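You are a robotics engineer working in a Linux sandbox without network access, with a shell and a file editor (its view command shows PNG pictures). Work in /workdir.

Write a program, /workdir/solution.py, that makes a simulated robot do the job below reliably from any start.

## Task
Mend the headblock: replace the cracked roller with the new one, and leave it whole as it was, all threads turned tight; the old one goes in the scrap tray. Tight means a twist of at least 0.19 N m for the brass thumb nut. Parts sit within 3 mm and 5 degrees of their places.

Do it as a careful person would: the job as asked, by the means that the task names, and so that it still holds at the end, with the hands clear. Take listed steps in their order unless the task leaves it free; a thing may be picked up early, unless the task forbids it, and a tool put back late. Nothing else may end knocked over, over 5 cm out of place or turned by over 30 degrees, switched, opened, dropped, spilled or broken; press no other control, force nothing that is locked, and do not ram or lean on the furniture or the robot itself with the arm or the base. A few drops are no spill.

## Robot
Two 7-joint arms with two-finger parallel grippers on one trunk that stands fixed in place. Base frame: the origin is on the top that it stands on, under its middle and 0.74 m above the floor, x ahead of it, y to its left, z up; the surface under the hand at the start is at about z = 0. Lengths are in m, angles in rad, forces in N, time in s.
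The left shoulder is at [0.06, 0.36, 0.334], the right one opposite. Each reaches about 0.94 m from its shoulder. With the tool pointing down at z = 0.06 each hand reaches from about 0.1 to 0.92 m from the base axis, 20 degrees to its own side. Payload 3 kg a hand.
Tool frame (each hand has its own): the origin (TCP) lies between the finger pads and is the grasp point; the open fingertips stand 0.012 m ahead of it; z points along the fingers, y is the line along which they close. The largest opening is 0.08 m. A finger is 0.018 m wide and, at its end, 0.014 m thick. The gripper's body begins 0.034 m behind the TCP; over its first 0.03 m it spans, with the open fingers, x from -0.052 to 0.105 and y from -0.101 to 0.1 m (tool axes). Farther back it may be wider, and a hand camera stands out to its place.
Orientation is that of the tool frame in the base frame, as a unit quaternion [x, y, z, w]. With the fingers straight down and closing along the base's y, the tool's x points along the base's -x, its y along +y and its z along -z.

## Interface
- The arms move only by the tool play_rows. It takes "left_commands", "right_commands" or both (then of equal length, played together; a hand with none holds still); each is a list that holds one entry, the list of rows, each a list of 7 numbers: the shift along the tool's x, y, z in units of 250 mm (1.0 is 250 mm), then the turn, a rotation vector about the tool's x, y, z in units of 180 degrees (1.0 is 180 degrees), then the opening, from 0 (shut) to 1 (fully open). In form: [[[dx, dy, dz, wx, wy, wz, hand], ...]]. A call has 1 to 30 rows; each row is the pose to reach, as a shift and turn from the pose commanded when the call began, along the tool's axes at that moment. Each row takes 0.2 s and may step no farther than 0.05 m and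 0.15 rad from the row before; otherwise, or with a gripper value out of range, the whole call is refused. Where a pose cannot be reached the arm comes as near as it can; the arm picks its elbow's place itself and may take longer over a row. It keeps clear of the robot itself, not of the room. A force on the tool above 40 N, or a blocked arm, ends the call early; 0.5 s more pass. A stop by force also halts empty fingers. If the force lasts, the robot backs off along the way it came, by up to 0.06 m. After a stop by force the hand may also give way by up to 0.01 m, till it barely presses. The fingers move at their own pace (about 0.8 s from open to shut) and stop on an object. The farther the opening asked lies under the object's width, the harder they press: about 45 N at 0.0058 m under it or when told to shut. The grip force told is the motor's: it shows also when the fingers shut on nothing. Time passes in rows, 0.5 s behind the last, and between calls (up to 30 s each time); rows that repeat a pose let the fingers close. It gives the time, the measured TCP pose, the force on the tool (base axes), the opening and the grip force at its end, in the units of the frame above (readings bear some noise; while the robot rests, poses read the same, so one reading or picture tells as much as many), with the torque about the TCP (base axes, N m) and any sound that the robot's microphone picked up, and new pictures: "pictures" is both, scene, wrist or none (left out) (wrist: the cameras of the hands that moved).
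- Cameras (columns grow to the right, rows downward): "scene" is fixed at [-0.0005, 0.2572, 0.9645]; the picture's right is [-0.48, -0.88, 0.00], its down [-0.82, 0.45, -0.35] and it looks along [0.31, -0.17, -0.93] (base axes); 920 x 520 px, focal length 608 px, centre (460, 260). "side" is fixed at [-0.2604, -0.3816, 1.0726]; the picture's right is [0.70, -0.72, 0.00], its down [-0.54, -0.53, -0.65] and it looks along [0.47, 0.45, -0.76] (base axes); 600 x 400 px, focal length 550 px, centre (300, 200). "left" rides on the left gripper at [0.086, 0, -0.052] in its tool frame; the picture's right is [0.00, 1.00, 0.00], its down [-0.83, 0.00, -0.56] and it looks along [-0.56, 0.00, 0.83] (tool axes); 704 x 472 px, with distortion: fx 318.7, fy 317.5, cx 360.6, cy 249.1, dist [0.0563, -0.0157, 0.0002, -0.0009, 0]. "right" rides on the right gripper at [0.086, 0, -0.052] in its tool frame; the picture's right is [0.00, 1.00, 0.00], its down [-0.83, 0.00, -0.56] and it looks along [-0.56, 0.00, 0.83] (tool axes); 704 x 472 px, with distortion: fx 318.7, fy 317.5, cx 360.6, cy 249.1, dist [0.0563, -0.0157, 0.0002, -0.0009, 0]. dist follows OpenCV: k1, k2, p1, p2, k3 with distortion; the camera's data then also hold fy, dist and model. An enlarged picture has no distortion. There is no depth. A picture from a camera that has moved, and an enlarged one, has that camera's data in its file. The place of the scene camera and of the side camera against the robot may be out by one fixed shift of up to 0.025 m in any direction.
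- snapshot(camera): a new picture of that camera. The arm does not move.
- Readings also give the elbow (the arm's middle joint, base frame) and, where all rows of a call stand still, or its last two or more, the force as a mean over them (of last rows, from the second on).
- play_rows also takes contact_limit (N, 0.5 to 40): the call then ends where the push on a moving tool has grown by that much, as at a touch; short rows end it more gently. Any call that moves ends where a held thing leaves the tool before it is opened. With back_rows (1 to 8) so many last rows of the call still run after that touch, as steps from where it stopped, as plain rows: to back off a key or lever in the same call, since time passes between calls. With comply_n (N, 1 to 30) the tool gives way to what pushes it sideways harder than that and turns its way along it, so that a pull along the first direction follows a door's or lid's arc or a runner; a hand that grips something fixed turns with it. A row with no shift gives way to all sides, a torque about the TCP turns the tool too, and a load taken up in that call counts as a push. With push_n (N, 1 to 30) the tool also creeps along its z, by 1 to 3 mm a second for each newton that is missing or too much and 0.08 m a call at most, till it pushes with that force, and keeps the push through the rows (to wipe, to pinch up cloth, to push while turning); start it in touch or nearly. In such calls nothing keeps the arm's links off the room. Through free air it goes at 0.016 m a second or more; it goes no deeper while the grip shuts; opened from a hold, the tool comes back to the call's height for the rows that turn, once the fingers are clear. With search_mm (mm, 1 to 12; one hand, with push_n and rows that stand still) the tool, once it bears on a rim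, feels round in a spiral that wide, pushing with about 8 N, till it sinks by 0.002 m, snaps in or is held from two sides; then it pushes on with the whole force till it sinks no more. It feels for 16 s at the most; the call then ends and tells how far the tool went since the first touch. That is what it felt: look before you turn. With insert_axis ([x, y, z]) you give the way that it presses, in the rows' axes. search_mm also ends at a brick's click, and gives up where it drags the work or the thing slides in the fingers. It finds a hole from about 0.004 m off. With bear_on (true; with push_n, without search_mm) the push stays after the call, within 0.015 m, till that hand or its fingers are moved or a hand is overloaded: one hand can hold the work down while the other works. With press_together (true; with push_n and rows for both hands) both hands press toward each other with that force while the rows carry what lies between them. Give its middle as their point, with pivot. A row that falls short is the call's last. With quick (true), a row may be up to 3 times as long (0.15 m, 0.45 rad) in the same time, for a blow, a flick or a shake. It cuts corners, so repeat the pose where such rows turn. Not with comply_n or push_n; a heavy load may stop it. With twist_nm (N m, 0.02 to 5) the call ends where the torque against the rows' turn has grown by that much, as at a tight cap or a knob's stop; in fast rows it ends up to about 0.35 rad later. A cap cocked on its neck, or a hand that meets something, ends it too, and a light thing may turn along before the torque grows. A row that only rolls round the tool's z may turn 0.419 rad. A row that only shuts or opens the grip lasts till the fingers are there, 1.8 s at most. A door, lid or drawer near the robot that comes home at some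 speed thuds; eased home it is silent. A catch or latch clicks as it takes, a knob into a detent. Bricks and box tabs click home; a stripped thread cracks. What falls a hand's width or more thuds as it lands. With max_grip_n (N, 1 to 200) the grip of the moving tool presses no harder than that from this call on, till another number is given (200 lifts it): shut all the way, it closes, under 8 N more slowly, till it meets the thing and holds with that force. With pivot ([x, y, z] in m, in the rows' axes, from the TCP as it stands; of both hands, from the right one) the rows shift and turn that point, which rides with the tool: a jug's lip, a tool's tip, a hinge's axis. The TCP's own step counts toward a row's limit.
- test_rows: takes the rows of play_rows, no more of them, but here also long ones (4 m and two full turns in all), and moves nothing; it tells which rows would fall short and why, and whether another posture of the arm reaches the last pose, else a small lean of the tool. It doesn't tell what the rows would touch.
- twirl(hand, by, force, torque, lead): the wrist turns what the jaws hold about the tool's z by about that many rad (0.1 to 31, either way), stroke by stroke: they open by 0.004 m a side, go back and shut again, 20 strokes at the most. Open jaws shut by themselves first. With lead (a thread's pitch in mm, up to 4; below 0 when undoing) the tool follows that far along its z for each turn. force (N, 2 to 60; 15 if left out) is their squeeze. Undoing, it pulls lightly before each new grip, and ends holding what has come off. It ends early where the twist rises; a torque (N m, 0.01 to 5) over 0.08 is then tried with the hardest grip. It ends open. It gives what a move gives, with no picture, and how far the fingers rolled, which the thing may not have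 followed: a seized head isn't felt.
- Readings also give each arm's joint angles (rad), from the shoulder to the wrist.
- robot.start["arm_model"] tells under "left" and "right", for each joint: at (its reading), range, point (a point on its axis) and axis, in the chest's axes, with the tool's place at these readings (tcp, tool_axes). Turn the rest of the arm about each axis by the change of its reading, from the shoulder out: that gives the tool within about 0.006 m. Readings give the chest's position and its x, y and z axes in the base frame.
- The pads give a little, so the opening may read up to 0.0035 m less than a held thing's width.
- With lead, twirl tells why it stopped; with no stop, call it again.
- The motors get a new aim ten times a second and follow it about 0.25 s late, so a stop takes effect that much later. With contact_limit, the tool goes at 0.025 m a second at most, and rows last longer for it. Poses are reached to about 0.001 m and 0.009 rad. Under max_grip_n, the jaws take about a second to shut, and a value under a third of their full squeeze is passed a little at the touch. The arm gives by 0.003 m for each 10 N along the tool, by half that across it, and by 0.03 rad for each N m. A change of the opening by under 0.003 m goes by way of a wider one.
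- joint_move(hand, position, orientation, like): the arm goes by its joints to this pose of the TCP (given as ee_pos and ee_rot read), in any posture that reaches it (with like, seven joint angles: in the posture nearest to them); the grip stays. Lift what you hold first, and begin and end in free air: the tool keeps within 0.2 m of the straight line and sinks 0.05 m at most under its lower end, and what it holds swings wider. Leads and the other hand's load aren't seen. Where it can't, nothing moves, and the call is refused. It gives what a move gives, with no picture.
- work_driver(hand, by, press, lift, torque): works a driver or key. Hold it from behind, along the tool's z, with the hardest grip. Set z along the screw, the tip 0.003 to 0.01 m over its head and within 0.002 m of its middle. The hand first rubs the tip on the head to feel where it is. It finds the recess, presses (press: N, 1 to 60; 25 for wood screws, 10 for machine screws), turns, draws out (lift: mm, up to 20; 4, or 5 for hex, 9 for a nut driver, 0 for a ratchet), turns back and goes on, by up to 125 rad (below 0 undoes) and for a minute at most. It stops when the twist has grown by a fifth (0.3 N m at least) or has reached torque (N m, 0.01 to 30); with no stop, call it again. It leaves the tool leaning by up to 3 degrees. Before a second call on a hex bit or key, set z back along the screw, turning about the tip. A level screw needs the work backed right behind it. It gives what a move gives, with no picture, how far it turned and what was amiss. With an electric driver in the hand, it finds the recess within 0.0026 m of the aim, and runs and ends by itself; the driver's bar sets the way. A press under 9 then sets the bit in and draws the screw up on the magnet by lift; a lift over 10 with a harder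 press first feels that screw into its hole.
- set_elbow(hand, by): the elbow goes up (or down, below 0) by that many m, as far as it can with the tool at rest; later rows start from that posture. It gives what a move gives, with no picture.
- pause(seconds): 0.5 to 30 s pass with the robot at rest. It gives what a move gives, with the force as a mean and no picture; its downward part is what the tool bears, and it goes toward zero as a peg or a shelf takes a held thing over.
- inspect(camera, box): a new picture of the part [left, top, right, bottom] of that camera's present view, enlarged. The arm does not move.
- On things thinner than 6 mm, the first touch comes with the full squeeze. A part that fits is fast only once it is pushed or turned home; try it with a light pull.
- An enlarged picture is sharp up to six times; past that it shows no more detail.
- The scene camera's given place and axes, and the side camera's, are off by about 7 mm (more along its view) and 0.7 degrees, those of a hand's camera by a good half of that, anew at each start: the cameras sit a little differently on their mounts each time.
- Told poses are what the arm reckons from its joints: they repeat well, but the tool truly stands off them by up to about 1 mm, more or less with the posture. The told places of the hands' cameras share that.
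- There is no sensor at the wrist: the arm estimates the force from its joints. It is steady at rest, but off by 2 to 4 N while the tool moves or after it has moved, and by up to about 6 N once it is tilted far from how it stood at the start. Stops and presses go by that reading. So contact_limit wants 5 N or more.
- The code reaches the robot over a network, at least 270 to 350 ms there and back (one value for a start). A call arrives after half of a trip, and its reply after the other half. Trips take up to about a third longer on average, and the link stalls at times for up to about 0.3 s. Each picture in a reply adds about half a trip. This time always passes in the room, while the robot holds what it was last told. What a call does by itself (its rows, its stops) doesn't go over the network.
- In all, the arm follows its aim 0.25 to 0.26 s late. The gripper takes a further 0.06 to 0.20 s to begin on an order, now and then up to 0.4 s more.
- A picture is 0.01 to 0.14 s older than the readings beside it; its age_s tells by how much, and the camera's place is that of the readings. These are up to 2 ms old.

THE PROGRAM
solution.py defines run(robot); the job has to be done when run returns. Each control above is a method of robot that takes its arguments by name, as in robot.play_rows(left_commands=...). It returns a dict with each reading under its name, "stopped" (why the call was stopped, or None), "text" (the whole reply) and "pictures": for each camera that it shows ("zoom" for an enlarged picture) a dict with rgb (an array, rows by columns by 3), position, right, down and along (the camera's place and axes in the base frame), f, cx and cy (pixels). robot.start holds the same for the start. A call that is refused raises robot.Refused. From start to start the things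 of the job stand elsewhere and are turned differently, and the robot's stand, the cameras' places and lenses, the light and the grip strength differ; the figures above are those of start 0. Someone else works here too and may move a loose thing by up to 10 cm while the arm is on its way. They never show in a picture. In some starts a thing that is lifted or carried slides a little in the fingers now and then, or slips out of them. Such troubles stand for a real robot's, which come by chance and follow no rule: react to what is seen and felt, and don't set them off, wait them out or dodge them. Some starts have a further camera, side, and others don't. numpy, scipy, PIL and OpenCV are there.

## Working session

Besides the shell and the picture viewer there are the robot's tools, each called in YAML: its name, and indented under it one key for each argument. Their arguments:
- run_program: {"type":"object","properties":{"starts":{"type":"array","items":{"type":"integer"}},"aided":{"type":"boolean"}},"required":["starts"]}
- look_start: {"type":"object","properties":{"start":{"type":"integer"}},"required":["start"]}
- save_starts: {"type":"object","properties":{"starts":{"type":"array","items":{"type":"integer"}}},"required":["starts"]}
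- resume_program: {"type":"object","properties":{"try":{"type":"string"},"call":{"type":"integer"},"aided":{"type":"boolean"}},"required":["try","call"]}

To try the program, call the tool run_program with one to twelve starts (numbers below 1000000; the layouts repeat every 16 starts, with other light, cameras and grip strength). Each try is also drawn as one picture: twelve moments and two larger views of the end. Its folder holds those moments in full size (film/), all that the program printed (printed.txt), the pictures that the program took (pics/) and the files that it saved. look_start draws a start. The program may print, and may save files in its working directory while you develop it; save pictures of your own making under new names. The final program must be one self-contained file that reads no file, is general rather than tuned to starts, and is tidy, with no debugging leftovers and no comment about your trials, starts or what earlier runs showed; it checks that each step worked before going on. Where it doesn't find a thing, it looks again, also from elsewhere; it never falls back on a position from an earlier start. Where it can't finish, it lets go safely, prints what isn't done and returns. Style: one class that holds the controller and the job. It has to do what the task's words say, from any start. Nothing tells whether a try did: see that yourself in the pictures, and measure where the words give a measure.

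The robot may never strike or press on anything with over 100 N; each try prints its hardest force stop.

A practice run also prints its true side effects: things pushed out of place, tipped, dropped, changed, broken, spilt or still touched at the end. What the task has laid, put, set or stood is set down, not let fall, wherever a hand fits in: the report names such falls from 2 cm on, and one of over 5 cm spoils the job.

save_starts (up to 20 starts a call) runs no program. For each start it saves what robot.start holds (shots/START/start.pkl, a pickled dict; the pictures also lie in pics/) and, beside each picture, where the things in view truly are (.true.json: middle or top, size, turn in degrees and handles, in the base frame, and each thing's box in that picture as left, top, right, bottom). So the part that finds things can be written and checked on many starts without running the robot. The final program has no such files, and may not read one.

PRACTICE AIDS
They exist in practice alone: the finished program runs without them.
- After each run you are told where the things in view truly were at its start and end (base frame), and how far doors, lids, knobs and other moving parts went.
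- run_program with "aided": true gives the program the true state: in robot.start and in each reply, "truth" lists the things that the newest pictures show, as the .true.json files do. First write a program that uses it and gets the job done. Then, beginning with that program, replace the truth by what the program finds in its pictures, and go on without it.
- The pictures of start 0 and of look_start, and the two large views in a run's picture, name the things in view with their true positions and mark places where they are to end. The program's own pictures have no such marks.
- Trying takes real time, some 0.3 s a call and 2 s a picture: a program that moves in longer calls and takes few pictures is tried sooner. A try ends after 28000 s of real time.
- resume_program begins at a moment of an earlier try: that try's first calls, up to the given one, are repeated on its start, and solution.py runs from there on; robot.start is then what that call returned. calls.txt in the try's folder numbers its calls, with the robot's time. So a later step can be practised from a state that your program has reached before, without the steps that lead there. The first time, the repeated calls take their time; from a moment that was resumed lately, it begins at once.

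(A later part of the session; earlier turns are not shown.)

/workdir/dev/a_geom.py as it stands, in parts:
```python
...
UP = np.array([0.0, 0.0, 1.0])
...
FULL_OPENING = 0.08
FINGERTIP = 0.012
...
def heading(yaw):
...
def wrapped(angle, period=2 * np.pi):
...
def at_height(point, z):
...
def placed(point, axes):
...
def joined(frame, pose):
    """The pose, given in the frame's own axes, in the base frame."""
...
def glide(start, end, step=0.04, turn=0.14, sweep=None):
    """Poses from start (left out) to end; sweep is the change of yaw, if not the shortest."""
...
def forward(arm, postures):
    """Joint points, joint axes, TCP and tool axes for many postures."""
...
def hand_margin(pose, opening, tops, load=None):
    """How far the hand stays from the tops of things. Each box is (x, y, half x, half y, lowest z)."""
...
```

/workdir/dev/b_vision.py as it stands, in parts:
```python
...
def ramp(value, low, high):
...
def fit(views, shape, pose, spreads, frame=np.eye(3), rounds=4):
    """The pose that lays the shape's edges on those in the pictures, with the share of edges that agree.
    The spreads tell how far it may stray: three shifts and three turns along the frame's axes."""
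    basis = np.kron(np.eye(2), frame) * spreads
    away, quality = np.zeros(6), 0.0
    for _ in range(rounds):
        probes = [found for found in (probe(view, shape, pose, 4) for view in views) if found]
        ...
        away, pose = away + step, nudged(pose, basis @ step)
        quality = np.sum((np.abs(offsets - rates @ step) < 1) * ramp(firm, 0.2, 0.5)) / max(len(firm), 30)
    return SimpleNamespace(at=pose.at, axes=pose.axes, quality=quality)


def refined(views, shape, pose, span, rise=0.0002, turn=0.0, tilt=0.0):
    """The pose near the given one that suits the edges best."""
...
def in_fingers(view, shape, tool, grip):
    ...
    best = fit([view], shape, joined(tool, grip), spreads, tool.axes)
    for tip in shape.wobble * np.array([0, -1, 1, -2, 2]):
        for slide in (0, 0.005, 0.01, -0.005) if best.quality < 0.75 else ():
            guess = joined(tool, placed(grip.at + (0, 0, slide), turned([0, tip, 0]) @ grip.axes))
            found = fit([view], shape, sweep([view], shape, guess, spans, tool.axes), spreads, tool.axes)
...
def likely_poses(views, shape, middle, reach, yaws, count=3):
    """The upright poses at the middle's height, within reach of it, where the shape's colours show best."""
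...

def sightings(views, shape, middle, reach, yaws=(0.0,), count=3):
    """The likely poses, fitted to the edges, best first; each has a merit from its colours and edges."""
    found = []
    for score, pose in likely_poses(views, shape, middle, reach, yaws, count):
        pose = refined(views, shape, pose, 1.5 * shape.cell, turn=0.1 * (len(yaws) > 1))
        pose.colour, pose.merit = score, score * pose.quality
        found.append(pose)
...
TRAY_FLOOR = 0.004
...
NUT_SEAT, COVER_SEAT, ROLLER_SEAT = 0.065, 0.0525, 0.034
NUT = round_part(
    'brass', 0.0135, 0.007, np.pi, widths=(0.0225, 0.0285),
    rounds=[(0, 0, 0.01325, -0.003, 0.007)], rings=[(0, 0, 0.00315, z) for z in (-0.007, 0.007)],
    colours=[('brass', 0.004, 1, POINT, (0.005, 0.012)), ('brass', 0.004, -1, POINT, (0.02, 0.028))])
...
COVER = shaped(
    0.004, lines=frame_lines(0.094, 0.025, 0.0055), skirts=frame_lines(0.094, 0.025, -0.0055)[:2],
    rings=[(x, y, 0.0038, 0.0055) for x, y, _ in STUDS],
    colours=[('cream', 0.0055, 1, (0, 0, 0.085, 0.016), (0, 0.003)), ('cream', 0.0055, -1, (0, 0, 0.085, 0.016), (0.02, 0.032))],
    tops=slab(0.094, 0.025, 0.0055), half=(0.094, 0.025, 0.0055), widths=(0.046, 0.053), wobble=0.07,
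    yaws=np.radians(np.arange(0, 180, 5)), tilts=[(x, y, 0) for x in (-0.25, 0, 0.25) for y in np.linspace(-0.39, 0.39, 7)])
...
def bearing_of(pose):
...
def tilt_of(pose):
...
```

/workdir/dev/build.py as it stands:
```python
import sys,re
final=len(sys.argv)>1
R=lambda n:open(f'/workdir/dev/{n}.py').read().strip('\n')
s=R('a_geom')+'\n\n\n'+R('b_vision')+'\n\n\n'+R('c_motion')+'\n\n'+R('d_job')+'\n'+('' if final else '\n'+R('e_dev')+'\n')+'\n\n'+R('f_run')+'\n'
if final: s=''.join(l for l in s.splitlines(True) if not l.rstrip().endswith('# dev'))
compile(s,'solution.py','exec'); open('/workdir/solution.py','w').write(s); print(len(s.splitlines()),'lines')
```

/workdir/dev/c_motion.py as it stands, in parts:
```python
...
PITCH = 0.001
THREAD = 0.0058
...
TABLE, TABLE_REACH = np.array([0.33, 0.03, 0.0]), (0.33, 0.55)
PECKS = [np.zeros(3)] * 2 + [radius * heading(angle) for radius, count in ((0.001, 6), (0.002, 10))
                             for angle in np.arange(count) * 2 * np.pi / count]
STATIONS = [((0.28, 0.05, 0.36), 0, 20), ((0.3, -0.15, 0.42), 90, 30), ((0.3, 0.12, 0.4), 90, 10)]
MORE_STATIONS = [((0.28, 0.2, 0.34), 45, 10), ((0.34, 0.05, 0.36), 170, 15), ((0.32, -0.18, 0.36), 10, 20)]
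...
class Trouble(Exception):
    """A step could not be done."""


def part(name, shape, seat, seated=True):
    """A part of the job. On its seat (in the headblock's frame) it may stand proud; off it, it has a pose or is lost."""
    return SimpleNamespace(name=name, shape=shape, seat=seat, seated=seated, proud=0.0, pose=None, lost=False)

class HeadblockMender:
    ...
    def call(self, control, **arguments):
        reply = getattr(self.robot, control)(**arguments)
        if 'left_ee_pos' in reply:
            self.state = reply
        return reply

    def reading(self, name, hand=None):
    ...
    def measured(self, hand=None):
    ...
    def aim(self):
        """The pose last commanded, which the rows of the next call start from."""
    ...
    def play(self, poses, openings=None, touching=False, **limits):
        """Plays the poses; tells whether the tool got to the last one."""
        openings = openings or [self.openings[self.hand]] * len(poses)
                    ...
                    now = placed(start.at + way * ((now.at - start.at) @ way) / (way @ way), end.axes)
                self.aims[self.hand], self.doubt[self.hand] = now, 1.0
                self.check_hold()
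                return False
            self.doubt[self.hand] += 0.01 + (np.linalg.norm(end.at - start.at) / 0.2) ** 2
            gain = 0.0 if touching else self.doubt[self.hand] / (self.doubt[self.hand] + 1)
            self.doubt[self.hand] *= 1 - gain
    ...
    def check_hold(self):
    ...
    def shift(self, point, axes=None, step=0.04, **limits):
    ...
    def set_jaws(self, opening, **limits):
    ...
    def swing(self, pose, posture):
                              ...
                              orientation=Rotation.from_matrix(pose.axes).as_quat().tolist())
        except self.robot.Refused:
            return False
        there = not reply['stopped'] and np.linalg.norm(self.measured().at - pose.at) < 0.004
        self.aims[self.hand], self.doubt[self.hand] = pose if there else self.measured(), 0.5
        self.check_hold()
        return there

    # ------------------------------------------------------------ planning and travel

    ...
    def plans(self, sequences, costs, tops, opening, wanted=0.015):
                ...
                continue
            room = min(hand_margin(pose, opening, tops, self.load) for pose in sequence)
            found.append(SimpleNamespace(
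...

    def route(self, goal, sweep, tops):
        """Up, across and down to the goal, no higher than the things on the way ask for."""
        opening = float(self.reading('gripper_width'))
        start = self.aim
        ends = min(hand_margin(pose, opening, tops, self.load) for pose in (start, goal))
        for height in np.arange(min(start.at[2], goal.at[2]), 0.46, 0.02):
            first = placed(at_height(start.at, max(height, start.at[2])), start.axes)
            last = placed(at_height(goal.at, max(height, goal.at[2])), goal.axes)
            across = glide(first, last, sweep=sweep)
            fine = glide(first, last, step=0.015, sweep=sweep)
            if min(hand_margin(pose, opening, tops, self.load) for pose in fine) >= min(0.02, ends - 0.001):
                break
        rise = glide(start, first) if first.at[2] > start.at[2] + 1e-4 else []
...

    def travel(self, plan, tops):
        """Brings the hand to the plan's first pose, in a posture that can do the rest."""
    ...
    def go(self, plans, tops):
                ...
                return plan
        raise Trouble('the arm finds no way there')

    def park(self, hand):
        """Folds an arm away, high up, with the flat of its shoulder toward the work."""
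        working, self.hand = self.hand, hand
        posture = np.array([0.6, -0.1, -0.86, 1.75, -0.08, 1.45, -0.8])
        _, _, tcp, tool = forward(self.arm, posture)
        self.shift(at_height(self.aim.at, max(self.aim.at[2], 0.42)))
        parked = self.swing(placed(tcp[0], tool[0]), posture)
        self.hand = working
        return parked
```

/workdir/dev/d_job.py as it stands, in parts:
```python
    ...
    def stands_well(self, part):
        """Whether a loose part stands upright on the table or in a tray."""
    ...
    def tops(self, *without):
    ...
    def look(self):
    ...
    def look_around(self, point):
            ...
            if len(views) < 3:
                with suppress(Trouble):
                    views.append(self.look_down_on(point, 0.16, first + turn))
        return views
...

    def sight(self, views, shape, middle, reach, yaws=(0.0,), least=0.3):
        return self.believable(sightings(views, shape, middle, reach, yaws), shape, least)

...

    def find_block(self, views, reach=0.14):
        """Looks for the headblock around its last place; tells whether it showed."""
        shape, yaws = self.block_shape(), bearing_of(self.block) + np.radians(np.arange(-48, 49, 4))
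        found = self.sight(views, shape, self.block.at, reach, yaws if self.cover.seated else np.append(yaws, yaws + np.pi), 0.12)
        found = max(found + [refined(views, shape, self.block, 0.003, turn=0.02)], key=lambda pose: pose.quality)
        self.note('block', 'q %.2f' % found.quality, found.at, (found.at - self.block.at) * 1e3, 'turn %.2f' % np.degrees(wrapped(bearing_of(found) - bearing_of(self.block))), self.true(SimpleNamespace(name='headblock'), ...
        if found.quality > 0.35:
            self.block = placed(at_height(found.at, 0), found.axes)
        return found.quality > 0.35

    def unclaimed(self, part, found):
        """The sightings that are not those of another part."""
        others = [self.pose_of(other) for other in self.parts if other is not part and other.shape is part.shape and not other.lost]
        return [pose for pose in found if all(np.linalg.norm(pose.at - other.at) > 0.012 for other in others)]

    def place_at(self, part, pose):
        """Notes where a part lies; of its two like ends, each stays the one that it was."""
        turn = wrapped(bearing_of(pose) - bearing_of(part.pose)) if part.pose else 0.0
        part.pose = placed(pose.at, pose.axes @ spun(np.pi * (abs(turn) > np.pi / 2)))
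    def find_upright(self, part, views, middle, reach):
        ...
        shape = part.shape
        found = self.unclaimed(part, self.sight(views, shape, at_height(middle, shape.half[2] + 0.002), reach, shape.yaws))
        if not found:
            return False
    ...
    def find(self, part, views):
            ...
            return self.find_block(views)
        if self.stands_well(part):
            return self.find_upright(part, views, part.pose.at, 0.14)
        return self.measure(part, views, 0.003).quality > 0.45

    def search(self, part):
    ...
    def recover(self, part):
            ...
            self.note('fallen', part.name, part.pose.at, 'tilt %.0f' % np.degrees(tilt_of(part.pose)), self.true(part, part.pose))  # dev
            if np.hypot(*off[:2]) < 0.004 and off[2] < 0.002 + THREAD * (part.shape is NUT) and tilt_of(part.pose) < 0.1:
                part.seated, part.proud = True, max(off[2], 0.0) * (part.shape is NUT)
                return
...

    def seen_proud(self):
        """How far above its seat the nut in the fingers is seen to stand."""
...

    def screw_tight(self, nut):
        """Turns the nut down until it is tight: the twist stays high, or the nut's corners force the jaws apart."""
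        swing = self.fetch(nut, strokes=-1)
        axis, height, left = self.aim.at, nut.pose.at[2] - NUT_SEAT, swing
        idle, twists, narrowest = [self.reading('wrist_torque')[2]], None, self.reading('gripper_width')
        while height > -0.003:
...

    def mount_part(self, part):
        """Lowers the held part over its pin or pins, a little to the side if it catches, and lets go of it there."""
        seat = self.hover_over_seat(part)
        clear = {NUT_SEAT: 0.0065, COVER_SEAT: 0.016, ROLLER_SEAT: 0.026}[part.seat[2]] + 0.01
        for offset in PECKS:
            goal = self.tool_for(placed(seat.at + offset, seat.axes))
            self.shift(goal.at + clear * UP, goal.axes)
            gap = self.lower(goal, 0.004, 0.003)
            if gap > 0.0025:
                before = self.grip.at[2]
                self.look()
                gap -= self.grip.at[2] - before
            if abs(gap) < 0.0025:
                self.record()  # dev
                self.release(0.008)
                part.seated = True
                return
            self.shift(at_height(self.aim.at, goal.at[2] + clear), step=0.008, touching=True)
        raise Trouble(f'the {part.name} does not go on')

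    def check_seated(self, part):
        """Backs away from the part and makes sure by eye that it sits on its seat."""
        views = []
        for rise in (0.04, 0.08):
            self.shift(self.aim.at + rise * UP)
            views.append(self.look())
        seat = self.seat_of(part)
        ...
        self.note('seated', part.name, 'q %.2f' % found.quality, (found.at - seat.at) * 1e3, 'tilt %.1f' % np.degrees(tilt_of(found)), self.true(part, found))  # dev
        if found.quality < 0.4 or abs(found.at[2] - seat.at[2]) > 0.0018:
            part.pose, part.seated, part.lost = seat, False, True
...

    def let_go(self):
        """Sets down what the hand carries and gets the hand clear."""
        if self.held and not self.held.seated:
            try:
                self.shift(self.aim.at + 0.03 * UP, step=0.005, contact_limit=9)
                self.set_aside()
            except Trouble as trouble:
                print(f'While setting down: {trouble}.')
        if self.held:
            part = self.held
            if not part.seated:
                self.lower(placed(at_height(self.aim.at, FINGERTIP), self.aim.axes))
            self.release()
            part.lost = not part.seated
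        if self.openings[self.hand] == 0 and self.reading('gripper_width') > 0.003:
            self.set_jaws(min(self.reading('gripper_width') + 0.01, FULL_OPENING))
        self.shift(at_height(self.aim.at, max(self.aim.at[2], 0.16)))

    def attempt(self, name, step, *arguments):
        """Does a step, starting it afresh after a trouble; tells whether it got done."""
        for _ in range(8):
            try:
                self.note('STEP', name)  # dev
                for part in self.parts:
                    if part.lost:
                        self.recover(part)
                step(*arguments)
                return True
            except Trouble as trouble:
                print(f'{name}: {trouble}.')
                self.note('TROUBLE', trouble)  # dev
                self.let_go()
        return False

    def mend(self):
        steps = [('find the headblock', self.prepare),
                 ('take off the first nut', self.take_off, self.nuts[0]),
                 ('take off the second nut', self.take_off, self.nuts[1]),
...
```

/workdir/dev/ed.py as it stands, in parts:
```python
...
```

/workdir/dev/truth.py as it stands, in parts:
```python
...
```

```bash
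cd /workdir && cp dev/[a-f]_*.py dev/old/ && cat > tmp/ed1.py <<'EOF'
exec(open('/workdir/dev/ed.py').read())
edit('b_vision',
('''    away, quality = np.zeros(6), 0.0
''','''    away, support, quality = np.zeros(6), 0.0, 0.0
'''),
('''        quality = np.sum((np.abs(offsets - rates @ step) < 1) * ramp(firm, 0.2, 0.5)) / max(len(firm), 30)
    return SimpleNamespace(at=pose.at, axes=pose.axes, quality=quality)''',
'''        support = np.sum((np.abs(offsets - rates @ step) < 1) * ramp(firm, 0.2, 0.5))
        quality = support / max(len(firm), 30)
    return SimpleNamespace(at=pose.at, axes=pose.axes, support=support, quality=quality)'''),
('''    """The pose that lays the shape's edges on those in the pictures, with the share of edges that agree.
    The spreads tell how far it may stray: three shifts and three turns along the frame's axes."""''',
'''    """The pose that lays the shape's edges on those in the pictures, with the number (support) and the share
    (quality) of edges that agree. The spreads tell how far it may stray: three shifts and three turns in the frame."""'''),
('''        pose = refined(views, shape, pose, 1.5 * shape.cell, turn=0.1 * (len(yaws) > 1))
        pose.colour''','''        for span, turn in ((1.5, 0.1), (1.5, 0.03)):
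            pose = refined(views, shape, pose, span * shape.cell, turn=turn * (len(yaws) > 1))
        pose.colour'''.replace("for span, turn in ((1.5, 0.1), (1.5, 0.03))","for turn in (0.1, 0.03)").replace("span * shape.cell","1.5 * shape.cell")),
('''    for tip in shape.wobble * np.array([0, -1, 1, -2, 2]):
        for slide in (0, 0.005, 0.01, -0.005) if best.quality < 0.75 else ():
''','''    for tip in sorted(np.arange(-round(0.5 / shape.wobble), 0.5 / shape.wobble + 0.5) * shape.wobble, key=abs):
        for slide in (0, 0.005, 0.01, -0.005) if best.quality < 0.75 - 0.3 * abs(tip) else ():
'''),
)
edit('c_motion',
('''PECKS = [np.zeros(3)] * 2 + [radius * heading(angle) for radius, count in ((0.001, 6), (0.002, 10))
                             for angle in np.arange(count) * 2 * np.pi / count]
''',''),
('''    """A step could not be done."""
''','''    """A step could not be done."""


class NoWay(Trouble):
    """The robot can't bring the hand where it is wanted."""
'''),
('''        reply = getattr(self.robot, control)(**arguments)
''','''        try:
            reply = getattr(self.robot, control)(**arguments)
        except self.robot.Refused as refusal:
            raise NoWay(f'the robot refuses ({refusal})') from refusal
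'''),
('''        """Plays the poses; tells whether the tool got to the last one."""''',
'''        """Plays the poses; tells whether the tool got to the last one. A stop that no limit asked for is a trouble."""'''),
('''                self.aims[self.hand], self.doubt[self.hand] = now, 1.0
                self.check_hold()
''','''                self.aims[self.hand], self.doubt[self.hand] = now, 1.0
                self.check_hold()
                if reply['stopped'] and not limits:
                    raise Trouble('the arm met something')
'''),
('''        except self.robot.Refused:
            return False
''','''        except NoWay:
            return False
'''),
('''        self.aims[self.hand], self.doubt[self.hand] = pose if there else self.measured(), 0.5
        self.check_hold()
''','''        self.aims[self.hand], self.doubt[self.hand] = pose if there else self.measured(), 0.5
        self.check_hold()
        if reply['stopped']:
            raise Trouble('the arm met something')
'''),
('''        found = []
        for index, (sequence, cost)''','''        found, tops = [], tops[tops[:, 2] > TRAY_FLOOR + 0.001]
        for index, (sequence, cost)'''),
('''            room = min(hand_margin(pose, opening, tops, self.load) for pose in sequence)''',
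'''            room = min(hand_margin(pose, opening, tops, None if step else self.load) for step, pose in enumerate(sequence))'''),
("raise Trouble('the arm finds no way there')","raise NoWay('the arm finds no way there')"),
)
between('c_motion','    def route(self','    def travel(','''    def route(self, goal, sweep, tops):
        """Up, across and down to the goal, no higher than the things on the way ask for."""
        start, opening, load = self.aim, float(self.reading('gripper_width')), self.load
        for height in np.arange(min(start.at[2], goal.at[2]), 0.46, 0.015):
            first, last = (placed(at_height(pose.at, max(height, pose.at[2])), pose.axes) for pose in (start, goal))
            if all(hand_margin(pose, opening, tops, load) > 0.02 for pose in glide(first, last, 0.015, 0.07, sweep)):
                break
        rise = glide(start, first) + [first] if first.at[2] > start.at[2] + 1e-4 else []
        sink = [last] + glide(last, goal) if last.at[2] > goal.at[2] + 1e-4 else []
        return rise + glide(first, last, sweep=sweep) + sink

''')
between('c_motion','    def park(self','        return parked','''    def park(self, hand):
        """Folds an arm away, high up, with the flat of its shoulder toward the work."""
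        working, self.hand = self.hand, hand
        posture = np.array([0.6, -0.1, -0.86, 1.75, -0.08, 1.45, -0.8])
        _, _, tcp, tool = forward(self.arm, posture)
        with suppress(Trouble):
            self.shift(at_height(self.aim.at, max(self.aim.at[2], 0.42)))
            self.swing(placed(tcp[0], tool[0]), posture)
        self.hand = working
''')
edit('c_motion',('        return parked\n',''))
edit('d_job',
('''                with suppress(Trouble):
                    views.append(self.look_down_on(point, 0.16''','''                with suppress(NoWay):
                    views.append(self.look_down_on(point, 0.16'''),
('''            with suppress(Trouble):
                view = self.look_down_on(self.block.at, height''','''            with suppress(NoWay):
                view = self.look_down_on(self.block.at, height'''),
('''        if self.stands_well(part):
            return self.find_upright(part, views, part.pose.at, 0.14)
        return self.measure(part, views, 0.003).quality > 0.45
''','''        found = self.measure(part, views, 0.003)
        if self.stands_well(part) and found.quality < 0.6:
            return self.find_upright(part, views, part.pose.at, 0.14)
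        return found.quality > 0.45
'''),
('''abs(found.at[2] - seat.at[2]) > 0.0018:''','''abs(found.at[2] - seat.at[2]) > 0.0028:'''),
('''off[2] < 0.002 + THREAD * (part.shape is NUT) and tilt_of(part.pose) < 0.1:
                part.seated, part.proud = True, max(off[2], 0.0) * (part.shape is NUT)''',
'''off[2] < 0.0028 + THREAD * (part.shape is NUT) and tilt_of(part.pose) < 0.1:
                part.seated, part.proud = True, np.clip(off[2], 0, THREAD) * (part.shape is NUT)'''),
('''        axis, height, left = self.aim.at, nut.pose.at[2] - NUT_SEAT, swing
''','''        axis, height, left = self.aim.at, self.proud_of(nut), swing
        if height > THREAD + 0.003:
            nut.seated, nut.proud = False, THREAD
            raise Trouble('the nut is not on its thread')
'''),
)
between('d_job','    def find_block(self','    def unclaimed(','''    def find_block(self, views, reach=0.14):
        """Looks for the headblock around its last place; tells whether it showed."""
        shape, yaws = self.block_shape(), bearing_of(self.block) + np.radians(np.arange(-48, 49, 4))
        found = refined(views, shape, self.block, 0.003, turn=0.02)
        if found.quality < 0.6:
            for pose in self.sight(views, shape, self.block.at, reach, yaws if self.cover.seated else [*yaws, *yaws + np.pi], 0.12):
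                if pose.colour > 0.55 and pose.support > 1.1 * found.support:
                    found = pose
        self.note('block', 'q %.2f s %.0f' % (found.quality, found.support), found.at, (found.at - self.block.at) * 1e3, 'turn %.2f' % np.degrees(wrapped(bearing_of(found) - bearing_of(self.block))), self.true(SimpleNamespace(name='headblock'), found))  # dev
        if found.quality < 0.35:
            return False
        if found.axes[:, 0] @ self.block.axes[:, 0] < 0:
            self.nuts.reverse()
            self.nuts[0].seat, self.nuts[1].seat = self.nuts[1].seat, self.nuts[0].seat
        self.block = placed(at_height(found.at, 0), found.axes)
        return True

''')
between('d_job','    def seen_proud(self','    def screw_tight(','''    def proud_of(self, nut):
        """How far the nut in the fingers stands above its seat: as reckoned, unless it is plainly seen otherwise."""
        seen = joined(self.measured(), self.grip).at[2] - NUT_SEAT
        self.note('proud', seen * 1e3, nut.proud * 1e3)  # dev
        return nut.proud if abs(seen - nut.proud) < 0.0025 else seen

    def comes_away(self, nut):
        """Raises the nut a little, if it looks undone, and tells whether the cover stays behind."""
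        start, cover = self.aim, self.measure(self.cover, [self.look()], 0.002)
        if self.proud_of(nut) < THREAD:
            return False
        risen = self.shift(start.at + 0.005 * UP, step=0.003, touching=True, contact_limit=9)
        stayed = fit([self.look()], COVER, cover, [0.0005] * 3 + [0] * 3)
        self.note('away', risen, 'q %.2f -> %.2f' % (cover.quality, stayed.quality), (stayed.at - cover.at) * 1e3, self.reading('wrist_force'))  # dev
        if risen and stayed.quality > 0.6 * cover.quality and stayed.at[2] < cover.at[2] + 0.0015:
            return True
        self.shift(start.at, step=0.003, touching=True)
        return False

    def unscrew(self, nut):
        """Undoes the nut, stroke by stroke, and ends holding it just over its thread."""
        swing = self.fetch(nut, strokes=1)
        axis, undone, rise = self.aim.at, self.proud_of(nut), PITCH * swing / (2 * np.pi)
        for _ in range(int(3 * THREAD / rise)):
            if not self.roll(swing, np.clip(THREAD - undone, 0, rise)):
                raise Trouble('the nut does not turn')
            undone += rise
            nut.proud = np.clip(undone, 0, THREAD)
            if undone > THREAD + 0.0009:
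                if self.comes_away(nut):
                    return
                undone = nut.proud = np.clip(self.proud_of(nut), 0, THREAD - 0.0005)
            self.regrip(-swing, axis)
        raise Trouble('the nut does not come off')

''')
between('d_job','    def mount_part(self','    def check_seated(','''    def mount_part(self, part):
        """Lowers the held part over its pin or pins, feeling round for them if it catches, and lets go of it there."""
        def gap():
            return joined(self.measured(), self.grip).at[2] - seat.at[2]

        pin = {NUT_SEAT: 0.0065, COVER_SEAT: 0.016, ROLLER_SEAT: 0.026}[part.seat[2]]
        for _ in range(3):
            seat = self.hover_over_seat(part)
            goal = self.tool_for(seat)
            self.shift(goal.at + (pin + 0.01) * UP, goal.axes)
            if self.lower(goal, 0.004, 0.003) > 0.002:
                self.look()
                if 0.002 < gap() < pin + 0.004:
                    self.play([self.aim] * 2, touching=True, push_n=8, search_mm=4)
                    self.aims[self.hand] = self.measured()
                    self.look()
                    self.note('felt', 'gap %.1f' % (gap() * 1e3), (self.measured().at - goal.at) * 1e3)  # dev
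            if abs(gap()) < 0.0032:
                self.record()  # dev
                self.release(0.008)
                part.seated = True
                return
            self.shift(at_height(self.aim.at, goal.at[2] + pin + 0.015), step=0.008, touching=True)
        raise Trouble(f'the {part.name} does not go on')

''')
between('d_job','    def let_go(self','    def mend(','''    def let_go(self):
        """Sets down what the hand carries and gets the hand clear."""
        with suppress(Trouble):
            if self.held and not self.held.seated:
                self.shift(self.aim.at + 0.03 * UP, step=0.005, contact_limit=9)
                self.set_aside()
        with suppress(Trouble):
            if part := self.held:
                if not part.seated:
                    self.lower(placed(at_height(self.aim.at, FINGERTIP), self.aim.axes))
                self.release()
                part.lost = not part.seated
        with suppress(Trouble):
            if self.openings[self.hand] == 0 and self.reading('gripper_width') > 0.003:
                self.set_jaws(min(self.reading('gripper_width') + 0.01, FULL_OPENING))
            self.shift(at_height(self.aim.at, max(self.aim.at[2], 0.16)))

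    def attempt(self, name, step, *arguments):
        """Does a step. After a trouble it looks over the table again and starts afresh. Tells whether it got done."""
        for troubles in range(8):
            try:
                self.note('STEP', name)  # dev
                if troubles and step != self.prepare:
                    self.survey()
                    self.find_block(self.views, 0.25)
                for part in self.parts:
                    if part.lost:
                        self.recover(part)
                step(*arguments)
                return True
            except Trouble as trouble:
                print(f'{name}: {trouble}.')
                self.note('TROUBLE', trouble)  # dev
                self.let_go()
        return False

''')
EOF
python3 tmp/ed1.py && python3 dev/build.py && python3 dev/undef.py; python3 --version; grep -n "for turn in (0.1, 0.03)" -A3 dev/b_vision.py
```

```text
1600 lines
undefined set()
no attr {'__dict__'}
unused methods {'__init__', 'mend'}
unused {'run'}
Python 3.13.15
282:        for turn in (0.1, 0.03):
283-            pose = refined(views, shape, pose, 1.5 * shape.cell, turn=turn * (len(yaws) > 1))
284-        pose.colour, pose.merit = score, score * pose.quality
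285-        found.append(pose)
```

```bash
cd /workdir && cat > tmp/ed2.py <<'EOF'
exec(open('/workdir/dev/ed.py').read())
edit('d_job',
('''        found = self.measure(part, views, 0.003)
        if self.stands_well(part) and found.quality < 0.6:
            return self.find_upright(part, views, part.pose.at, 0.14)
        return found.quality > 0.45
''','''        if self.stands_well(part) and self.find_upright(part, views, part.pose.at, 0.14):
            return True
        return self.measure(part, views, 0.003).quality > 0.45
'''),
("        if found.quality < 0.6:\n            for pose in self.sight","        if found.quality < 0.8:\n            for pose in self.sight"))
EOF
python3 tmp/ed2.py; dev/lg 016_start2 376 400 "regrip|stop" | cut -c1-200; cat > tmp/t1.py <<'EOF'
exec(open('/workdir/dev/lib.py').read())
for run in ('016_start0','016_start1','016_start2','016_start5'):
    for n in looks(run,r"sight \['COVER'\]"):
        v=shot(run,n); st=v.st
        if st.held: continue
        c=[p for p in st.parts if p.name=='cover'][0]
        t=[x for x in st.state.get('truth',[]) if x['name']=='head cover']
        if not t or v.tool.at[2]>0.3: continue
        t0=time.time(); f=sightings([v],COVER,at_height(c.pose.at,0.0075),0.14,COVER.yaws)
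        b=refined([v],COVER,placed(at_height(f[0].at,0.0055),f[0].axes),0.003,turn=0.02)
        s=refined([v],COVER,c.pose,0.003,0.001,0.015)
        print(run,n,[('%.2f %.2f'%(p.colour,p.quality),((p.at-t[0]['centre'])*1e3).round(1)) for p in f[:1]],'final %.2f'%b.quality,((b.at-t[0]['centre'])*1e3).round(1),'stay %.2f'%s.quality,((s.at-t[0]['centre'])*1e3).round(1),'%.1fs'%(time.time()-t0))
EOF
python3 tmp/t1.py
```

```text
376.0 look 39 [0.3549 0.1293 0.1635]
376.0 seated new roller q 0.89 [-0.5594 -0.1939 0.247 ] tilt 0.1 true off [-0.1 -0.9 0.2]
376.0 STEP put the cover on
376.0 plan 1 margin 0.088 room 0.027 [ 0.4809 -0.2299 0.0141] yaw 0
380.0 look 40 [ 0.4806 -0.2307 0.1348]
380.0 sight ['COVER'] | [ 0.4856 -0.2305 0.0075] c0.72 q0.39 t0 | [ 0.4845 -0.2298 0.0075] c0.73 q0.38 t0 | [ 0.5674 -0.0919 0.0074] c0.39 q0.07 t0
385.2 look 41 [0.2797 0.051 0.3596]
389.6 look 42 [ 0.2999 -0.1503 0.42 ]
393.0 look 43 [0.3005 0.1212 0.3995]
393.0 sight ['LEAFLET'] | [0.5487 0.1073 0.0001] c1.26 q0.68 t0 | [ 0.5543 -0.0046 0.0002] c0.74 q0.43 t0 | [0.6308 0.3238 0.0002] c0.66 q0.35 t0
393.0 sight ['SCRAP_TRAY'] | [ 0.2863 -0.1024 -0.0001] c0.91 q0.59 t0 | [ 0.2863 -0.1024 -0.0002] c0.91 q0.59 t0 | [ 0.2863 -0.1023 0. ] c0.91 q0.56 t0
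393.0 sight ['SPARES_TRAY'] | [ 0.2947 0.3743 -0.0001] c1.00 q0.78 t0 | [0.3734 0.5417 0.0002] c0.44 q0.19 t0 | [ 0.3619 0.5416 -0.0001] c0.44 q0.18 t0
393.0 sight ['BLOCK'] | [ 0.3642 0.1664 -0. ] c0.81 q0.56 t0 | [ 0.1754 0.1288 -0. ] c1.04 q0.05 t0 | [0.1864 0.1217 0. ] c1.03 q0.04 t0
393.0 block q 0.56 [ 0.3643 0.1664 -0.0002] [-1.521 0.6117 -0.1665] turn -0.09 true off [ -1.7 0.4 -35.2]
393.0 sight ['COVER'] | [ 0.4798 -0.2292 0.0074] c0.99 q0.76 t0 | [ 0.4798 -0.2292 0.0074] c0.99 q0.75 t0 | [ 0.4798 -0.2292 0.0075] c0.99 q0.75 t0
393.0 plan 1 margin 0.087 room 0.021 [ 0.48 -0.2293 0.0138] yaw 0
399.6 look 44 [ 0.4803 -0.2304 0.1338]
399.6 sight ['COVER'] | [ 0.4783 -0.2298 0.0075] c0.73 q0.53 t0 | [ 0.4831 -0.2298 0.0075] c0.74 q0.39 t0 | [ 0.5657 -0.0928 0.0074] c0.39 q0.05 t0
016_start0 36 [('0.99 0.64', array([ 0.8, -1.8,  1.3]))] final 1.00 [ 0.5  0.2 -0.8] stay 0.99 [ 0.6  0.6 -1.2] 0.2s
016_start1 72 [('0.92 0.62', array([0.2, 0.1, 1.5]))] final 0.98 [ 0.8  0.5 -0.6] stay 0.97 [ 0.8  0.6 -0.8] 0.2s
016_start2 40 [('0.73 0.59', array([-2.2,  0.1,  1.3]))] final 0.96 [ 0.1 -0.2 -0.8] stay 0.96 [ 0.2 -0.2 -1.1] 0.2s
016_start2 44 [('0.74 0.55', array([-2.5,  0.1,  1.3]))] final 0.96 [-0.1 -0.2 -0.9] stay 0.96 [ 0.  -0.2 -1.2] 0.2s
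016_start2 52 [('0.99 0.82', array([-0. ,  0.9,  1.4]))] final 0.97 [-0.1 -1.4 -0.7] stay 0.97 [-0.1 -1.4 -0.8] 0.1s
016_start2 56 [('0.98 0.70', array([0.9, 0. , 1.1]))] final 0.96 [-0.4 -1.1 -0.5] stay 0.97 [-1.  -1.4 -1.1] 0.2s
016_start2 60 [('0.98 0.68', array([1.7, 0.7, 1.2]))] final 0.96 [ 0.3 -0.4 -0.5] stay 0.97 [-0.2 -0.7 -1.2] 0.2s
016_start2 64 [('0.98 0.66', array([2. , 0.4, 1.3]))] final 0.97 [ 0.1 -0.4 -0.7] stay 0.97 [-0.4 -0.7 -1.2] 0.2s
016_start2 68 [('0.98 0.84', array([ 0.3, -0.1,  0.7]))] final 0.97 [ 0.1 -0.3 -0.7] stay 0.97 [-0.3 -0.6 -1. ] 0.2s
016_start2 72 [('0.98 0.76', array([ 1.5, -0.2,  1. ]))] final 0.97 [-0.4 -1.  -0.9] stay 0.97 [-0.4 -1.1 -1.1] 0.2s
016_start2 76 [('0.98 0.64', array([-0. , -0.5,  1.1]))] final 0.97 [-0.5 -1.1 -0.9] stay 0.97 [-0.6 -1.2 -1.1] 0.2s
016_start5 36 [('0.88 0.90', array([-0.3, -0.6,  0.7]))] final 0.97 [-0.7  0.1 -0.5] stay 0.97 [-0.8  0.2 -0.6] 0.2s
```

```bash
cd /workdir && cat > tmp/ed3.py <<'EOF'
exec(open('/workdir/dev/ed.py').read())
edit('b_vision',
('''def sightings(views, shape, middle, reach, yaws=(0.0,), count=3):''','''def sightings(views, shape, middle, reach, yaws, rise=0.0002):'''),
('''likely_poses(views, shape, middle, reach, yaws, count):
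''','''likely_poses(views, shape, middle, reach, yaws):
'''),
('''refined(views, shape, pose, 1.5 * shape.cell, turn=turn * (len(yaws) > 1))''','''refined(views, shape, pose, 1.5 * shape.cell, rise, turn * (len(yaws) > 1))'''))
edit('d_job',
('''    def sight(self, views, shape, middle, reach, yaws=(0.0,), least=0.3):
        return self.believable(sightings(views, shape, middle, reach, yaws), shape, least)''',
'''    def sight(self, views, shape, middle, reach, yaws, least):
        return self.believable(sightings(views, shape, middle, reach, yaws), shape, least)'''),
('''        found = self.unclaimed(part, self.sight(views, shape, at_height(middle, shape.half[2] + 0.002), reach, shape.yaws))
''','''        found = sightings(views, shape, at_height(middle, shape.half[2] + TRAY_FLOOR / 2), reach, shape.yaws, TRAY_FLOOR / 2)
        found = self.unclaimed(part, self.believable(found, shape, 0.3))
'''))
EOF
python3 tmp/ed3.py; sed -i 's/0.14,COVER.yaws)/0.14,COVER.yaws,0.002)/' tmp/t1.py; python3 tmp/t1.py | head -5; python3 dev/build.py && python3 dev/undef.py
```

```text
016_start0 36 [('0.99 0.99', array([ 0.6,  0.6, -1.2]))] final 0.98 [ 0.5  0.2 -0.6] stay 0.99 [ 0.6  0.6 -1.2] 0.2s
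016_start1 72 [('0.92 0.97', array([ 0.8,  0.6, -0.8]))] final 0.98 [ 0.8  0.5 -0.6] stay 0.97 [ 0.8  0.6 -0.8] 0.2s
016_start2 40 [('0.73 0.96', array([ 0.2, -0.2, -1.1]))] final 0.96 [ 0.  -0.2 -0.7] stay 0.96 [ 0.2 -0.2 -1.1] 0.2s
016_start2 44 [('0.74 0.96', array([ 0. , -0.2, -1.2]))] final 0.96 [-0.7 -0.2 -0.7] stay 0.96 [ 0.  -0.2 -1.2] 0.2s
016_start2 52 [('0.99 0.97', array([-0.1, -1.4, -0.8]))] final 0.97 [-0.1 -0.8 -0.5] stay 0.97 [-0.1 -1.4 -0.8] 0.1s
1600 lines
undefined set()
no attr {'__dict__'}
unused methods {'mend', '__init__'}
unused {'run'}
```

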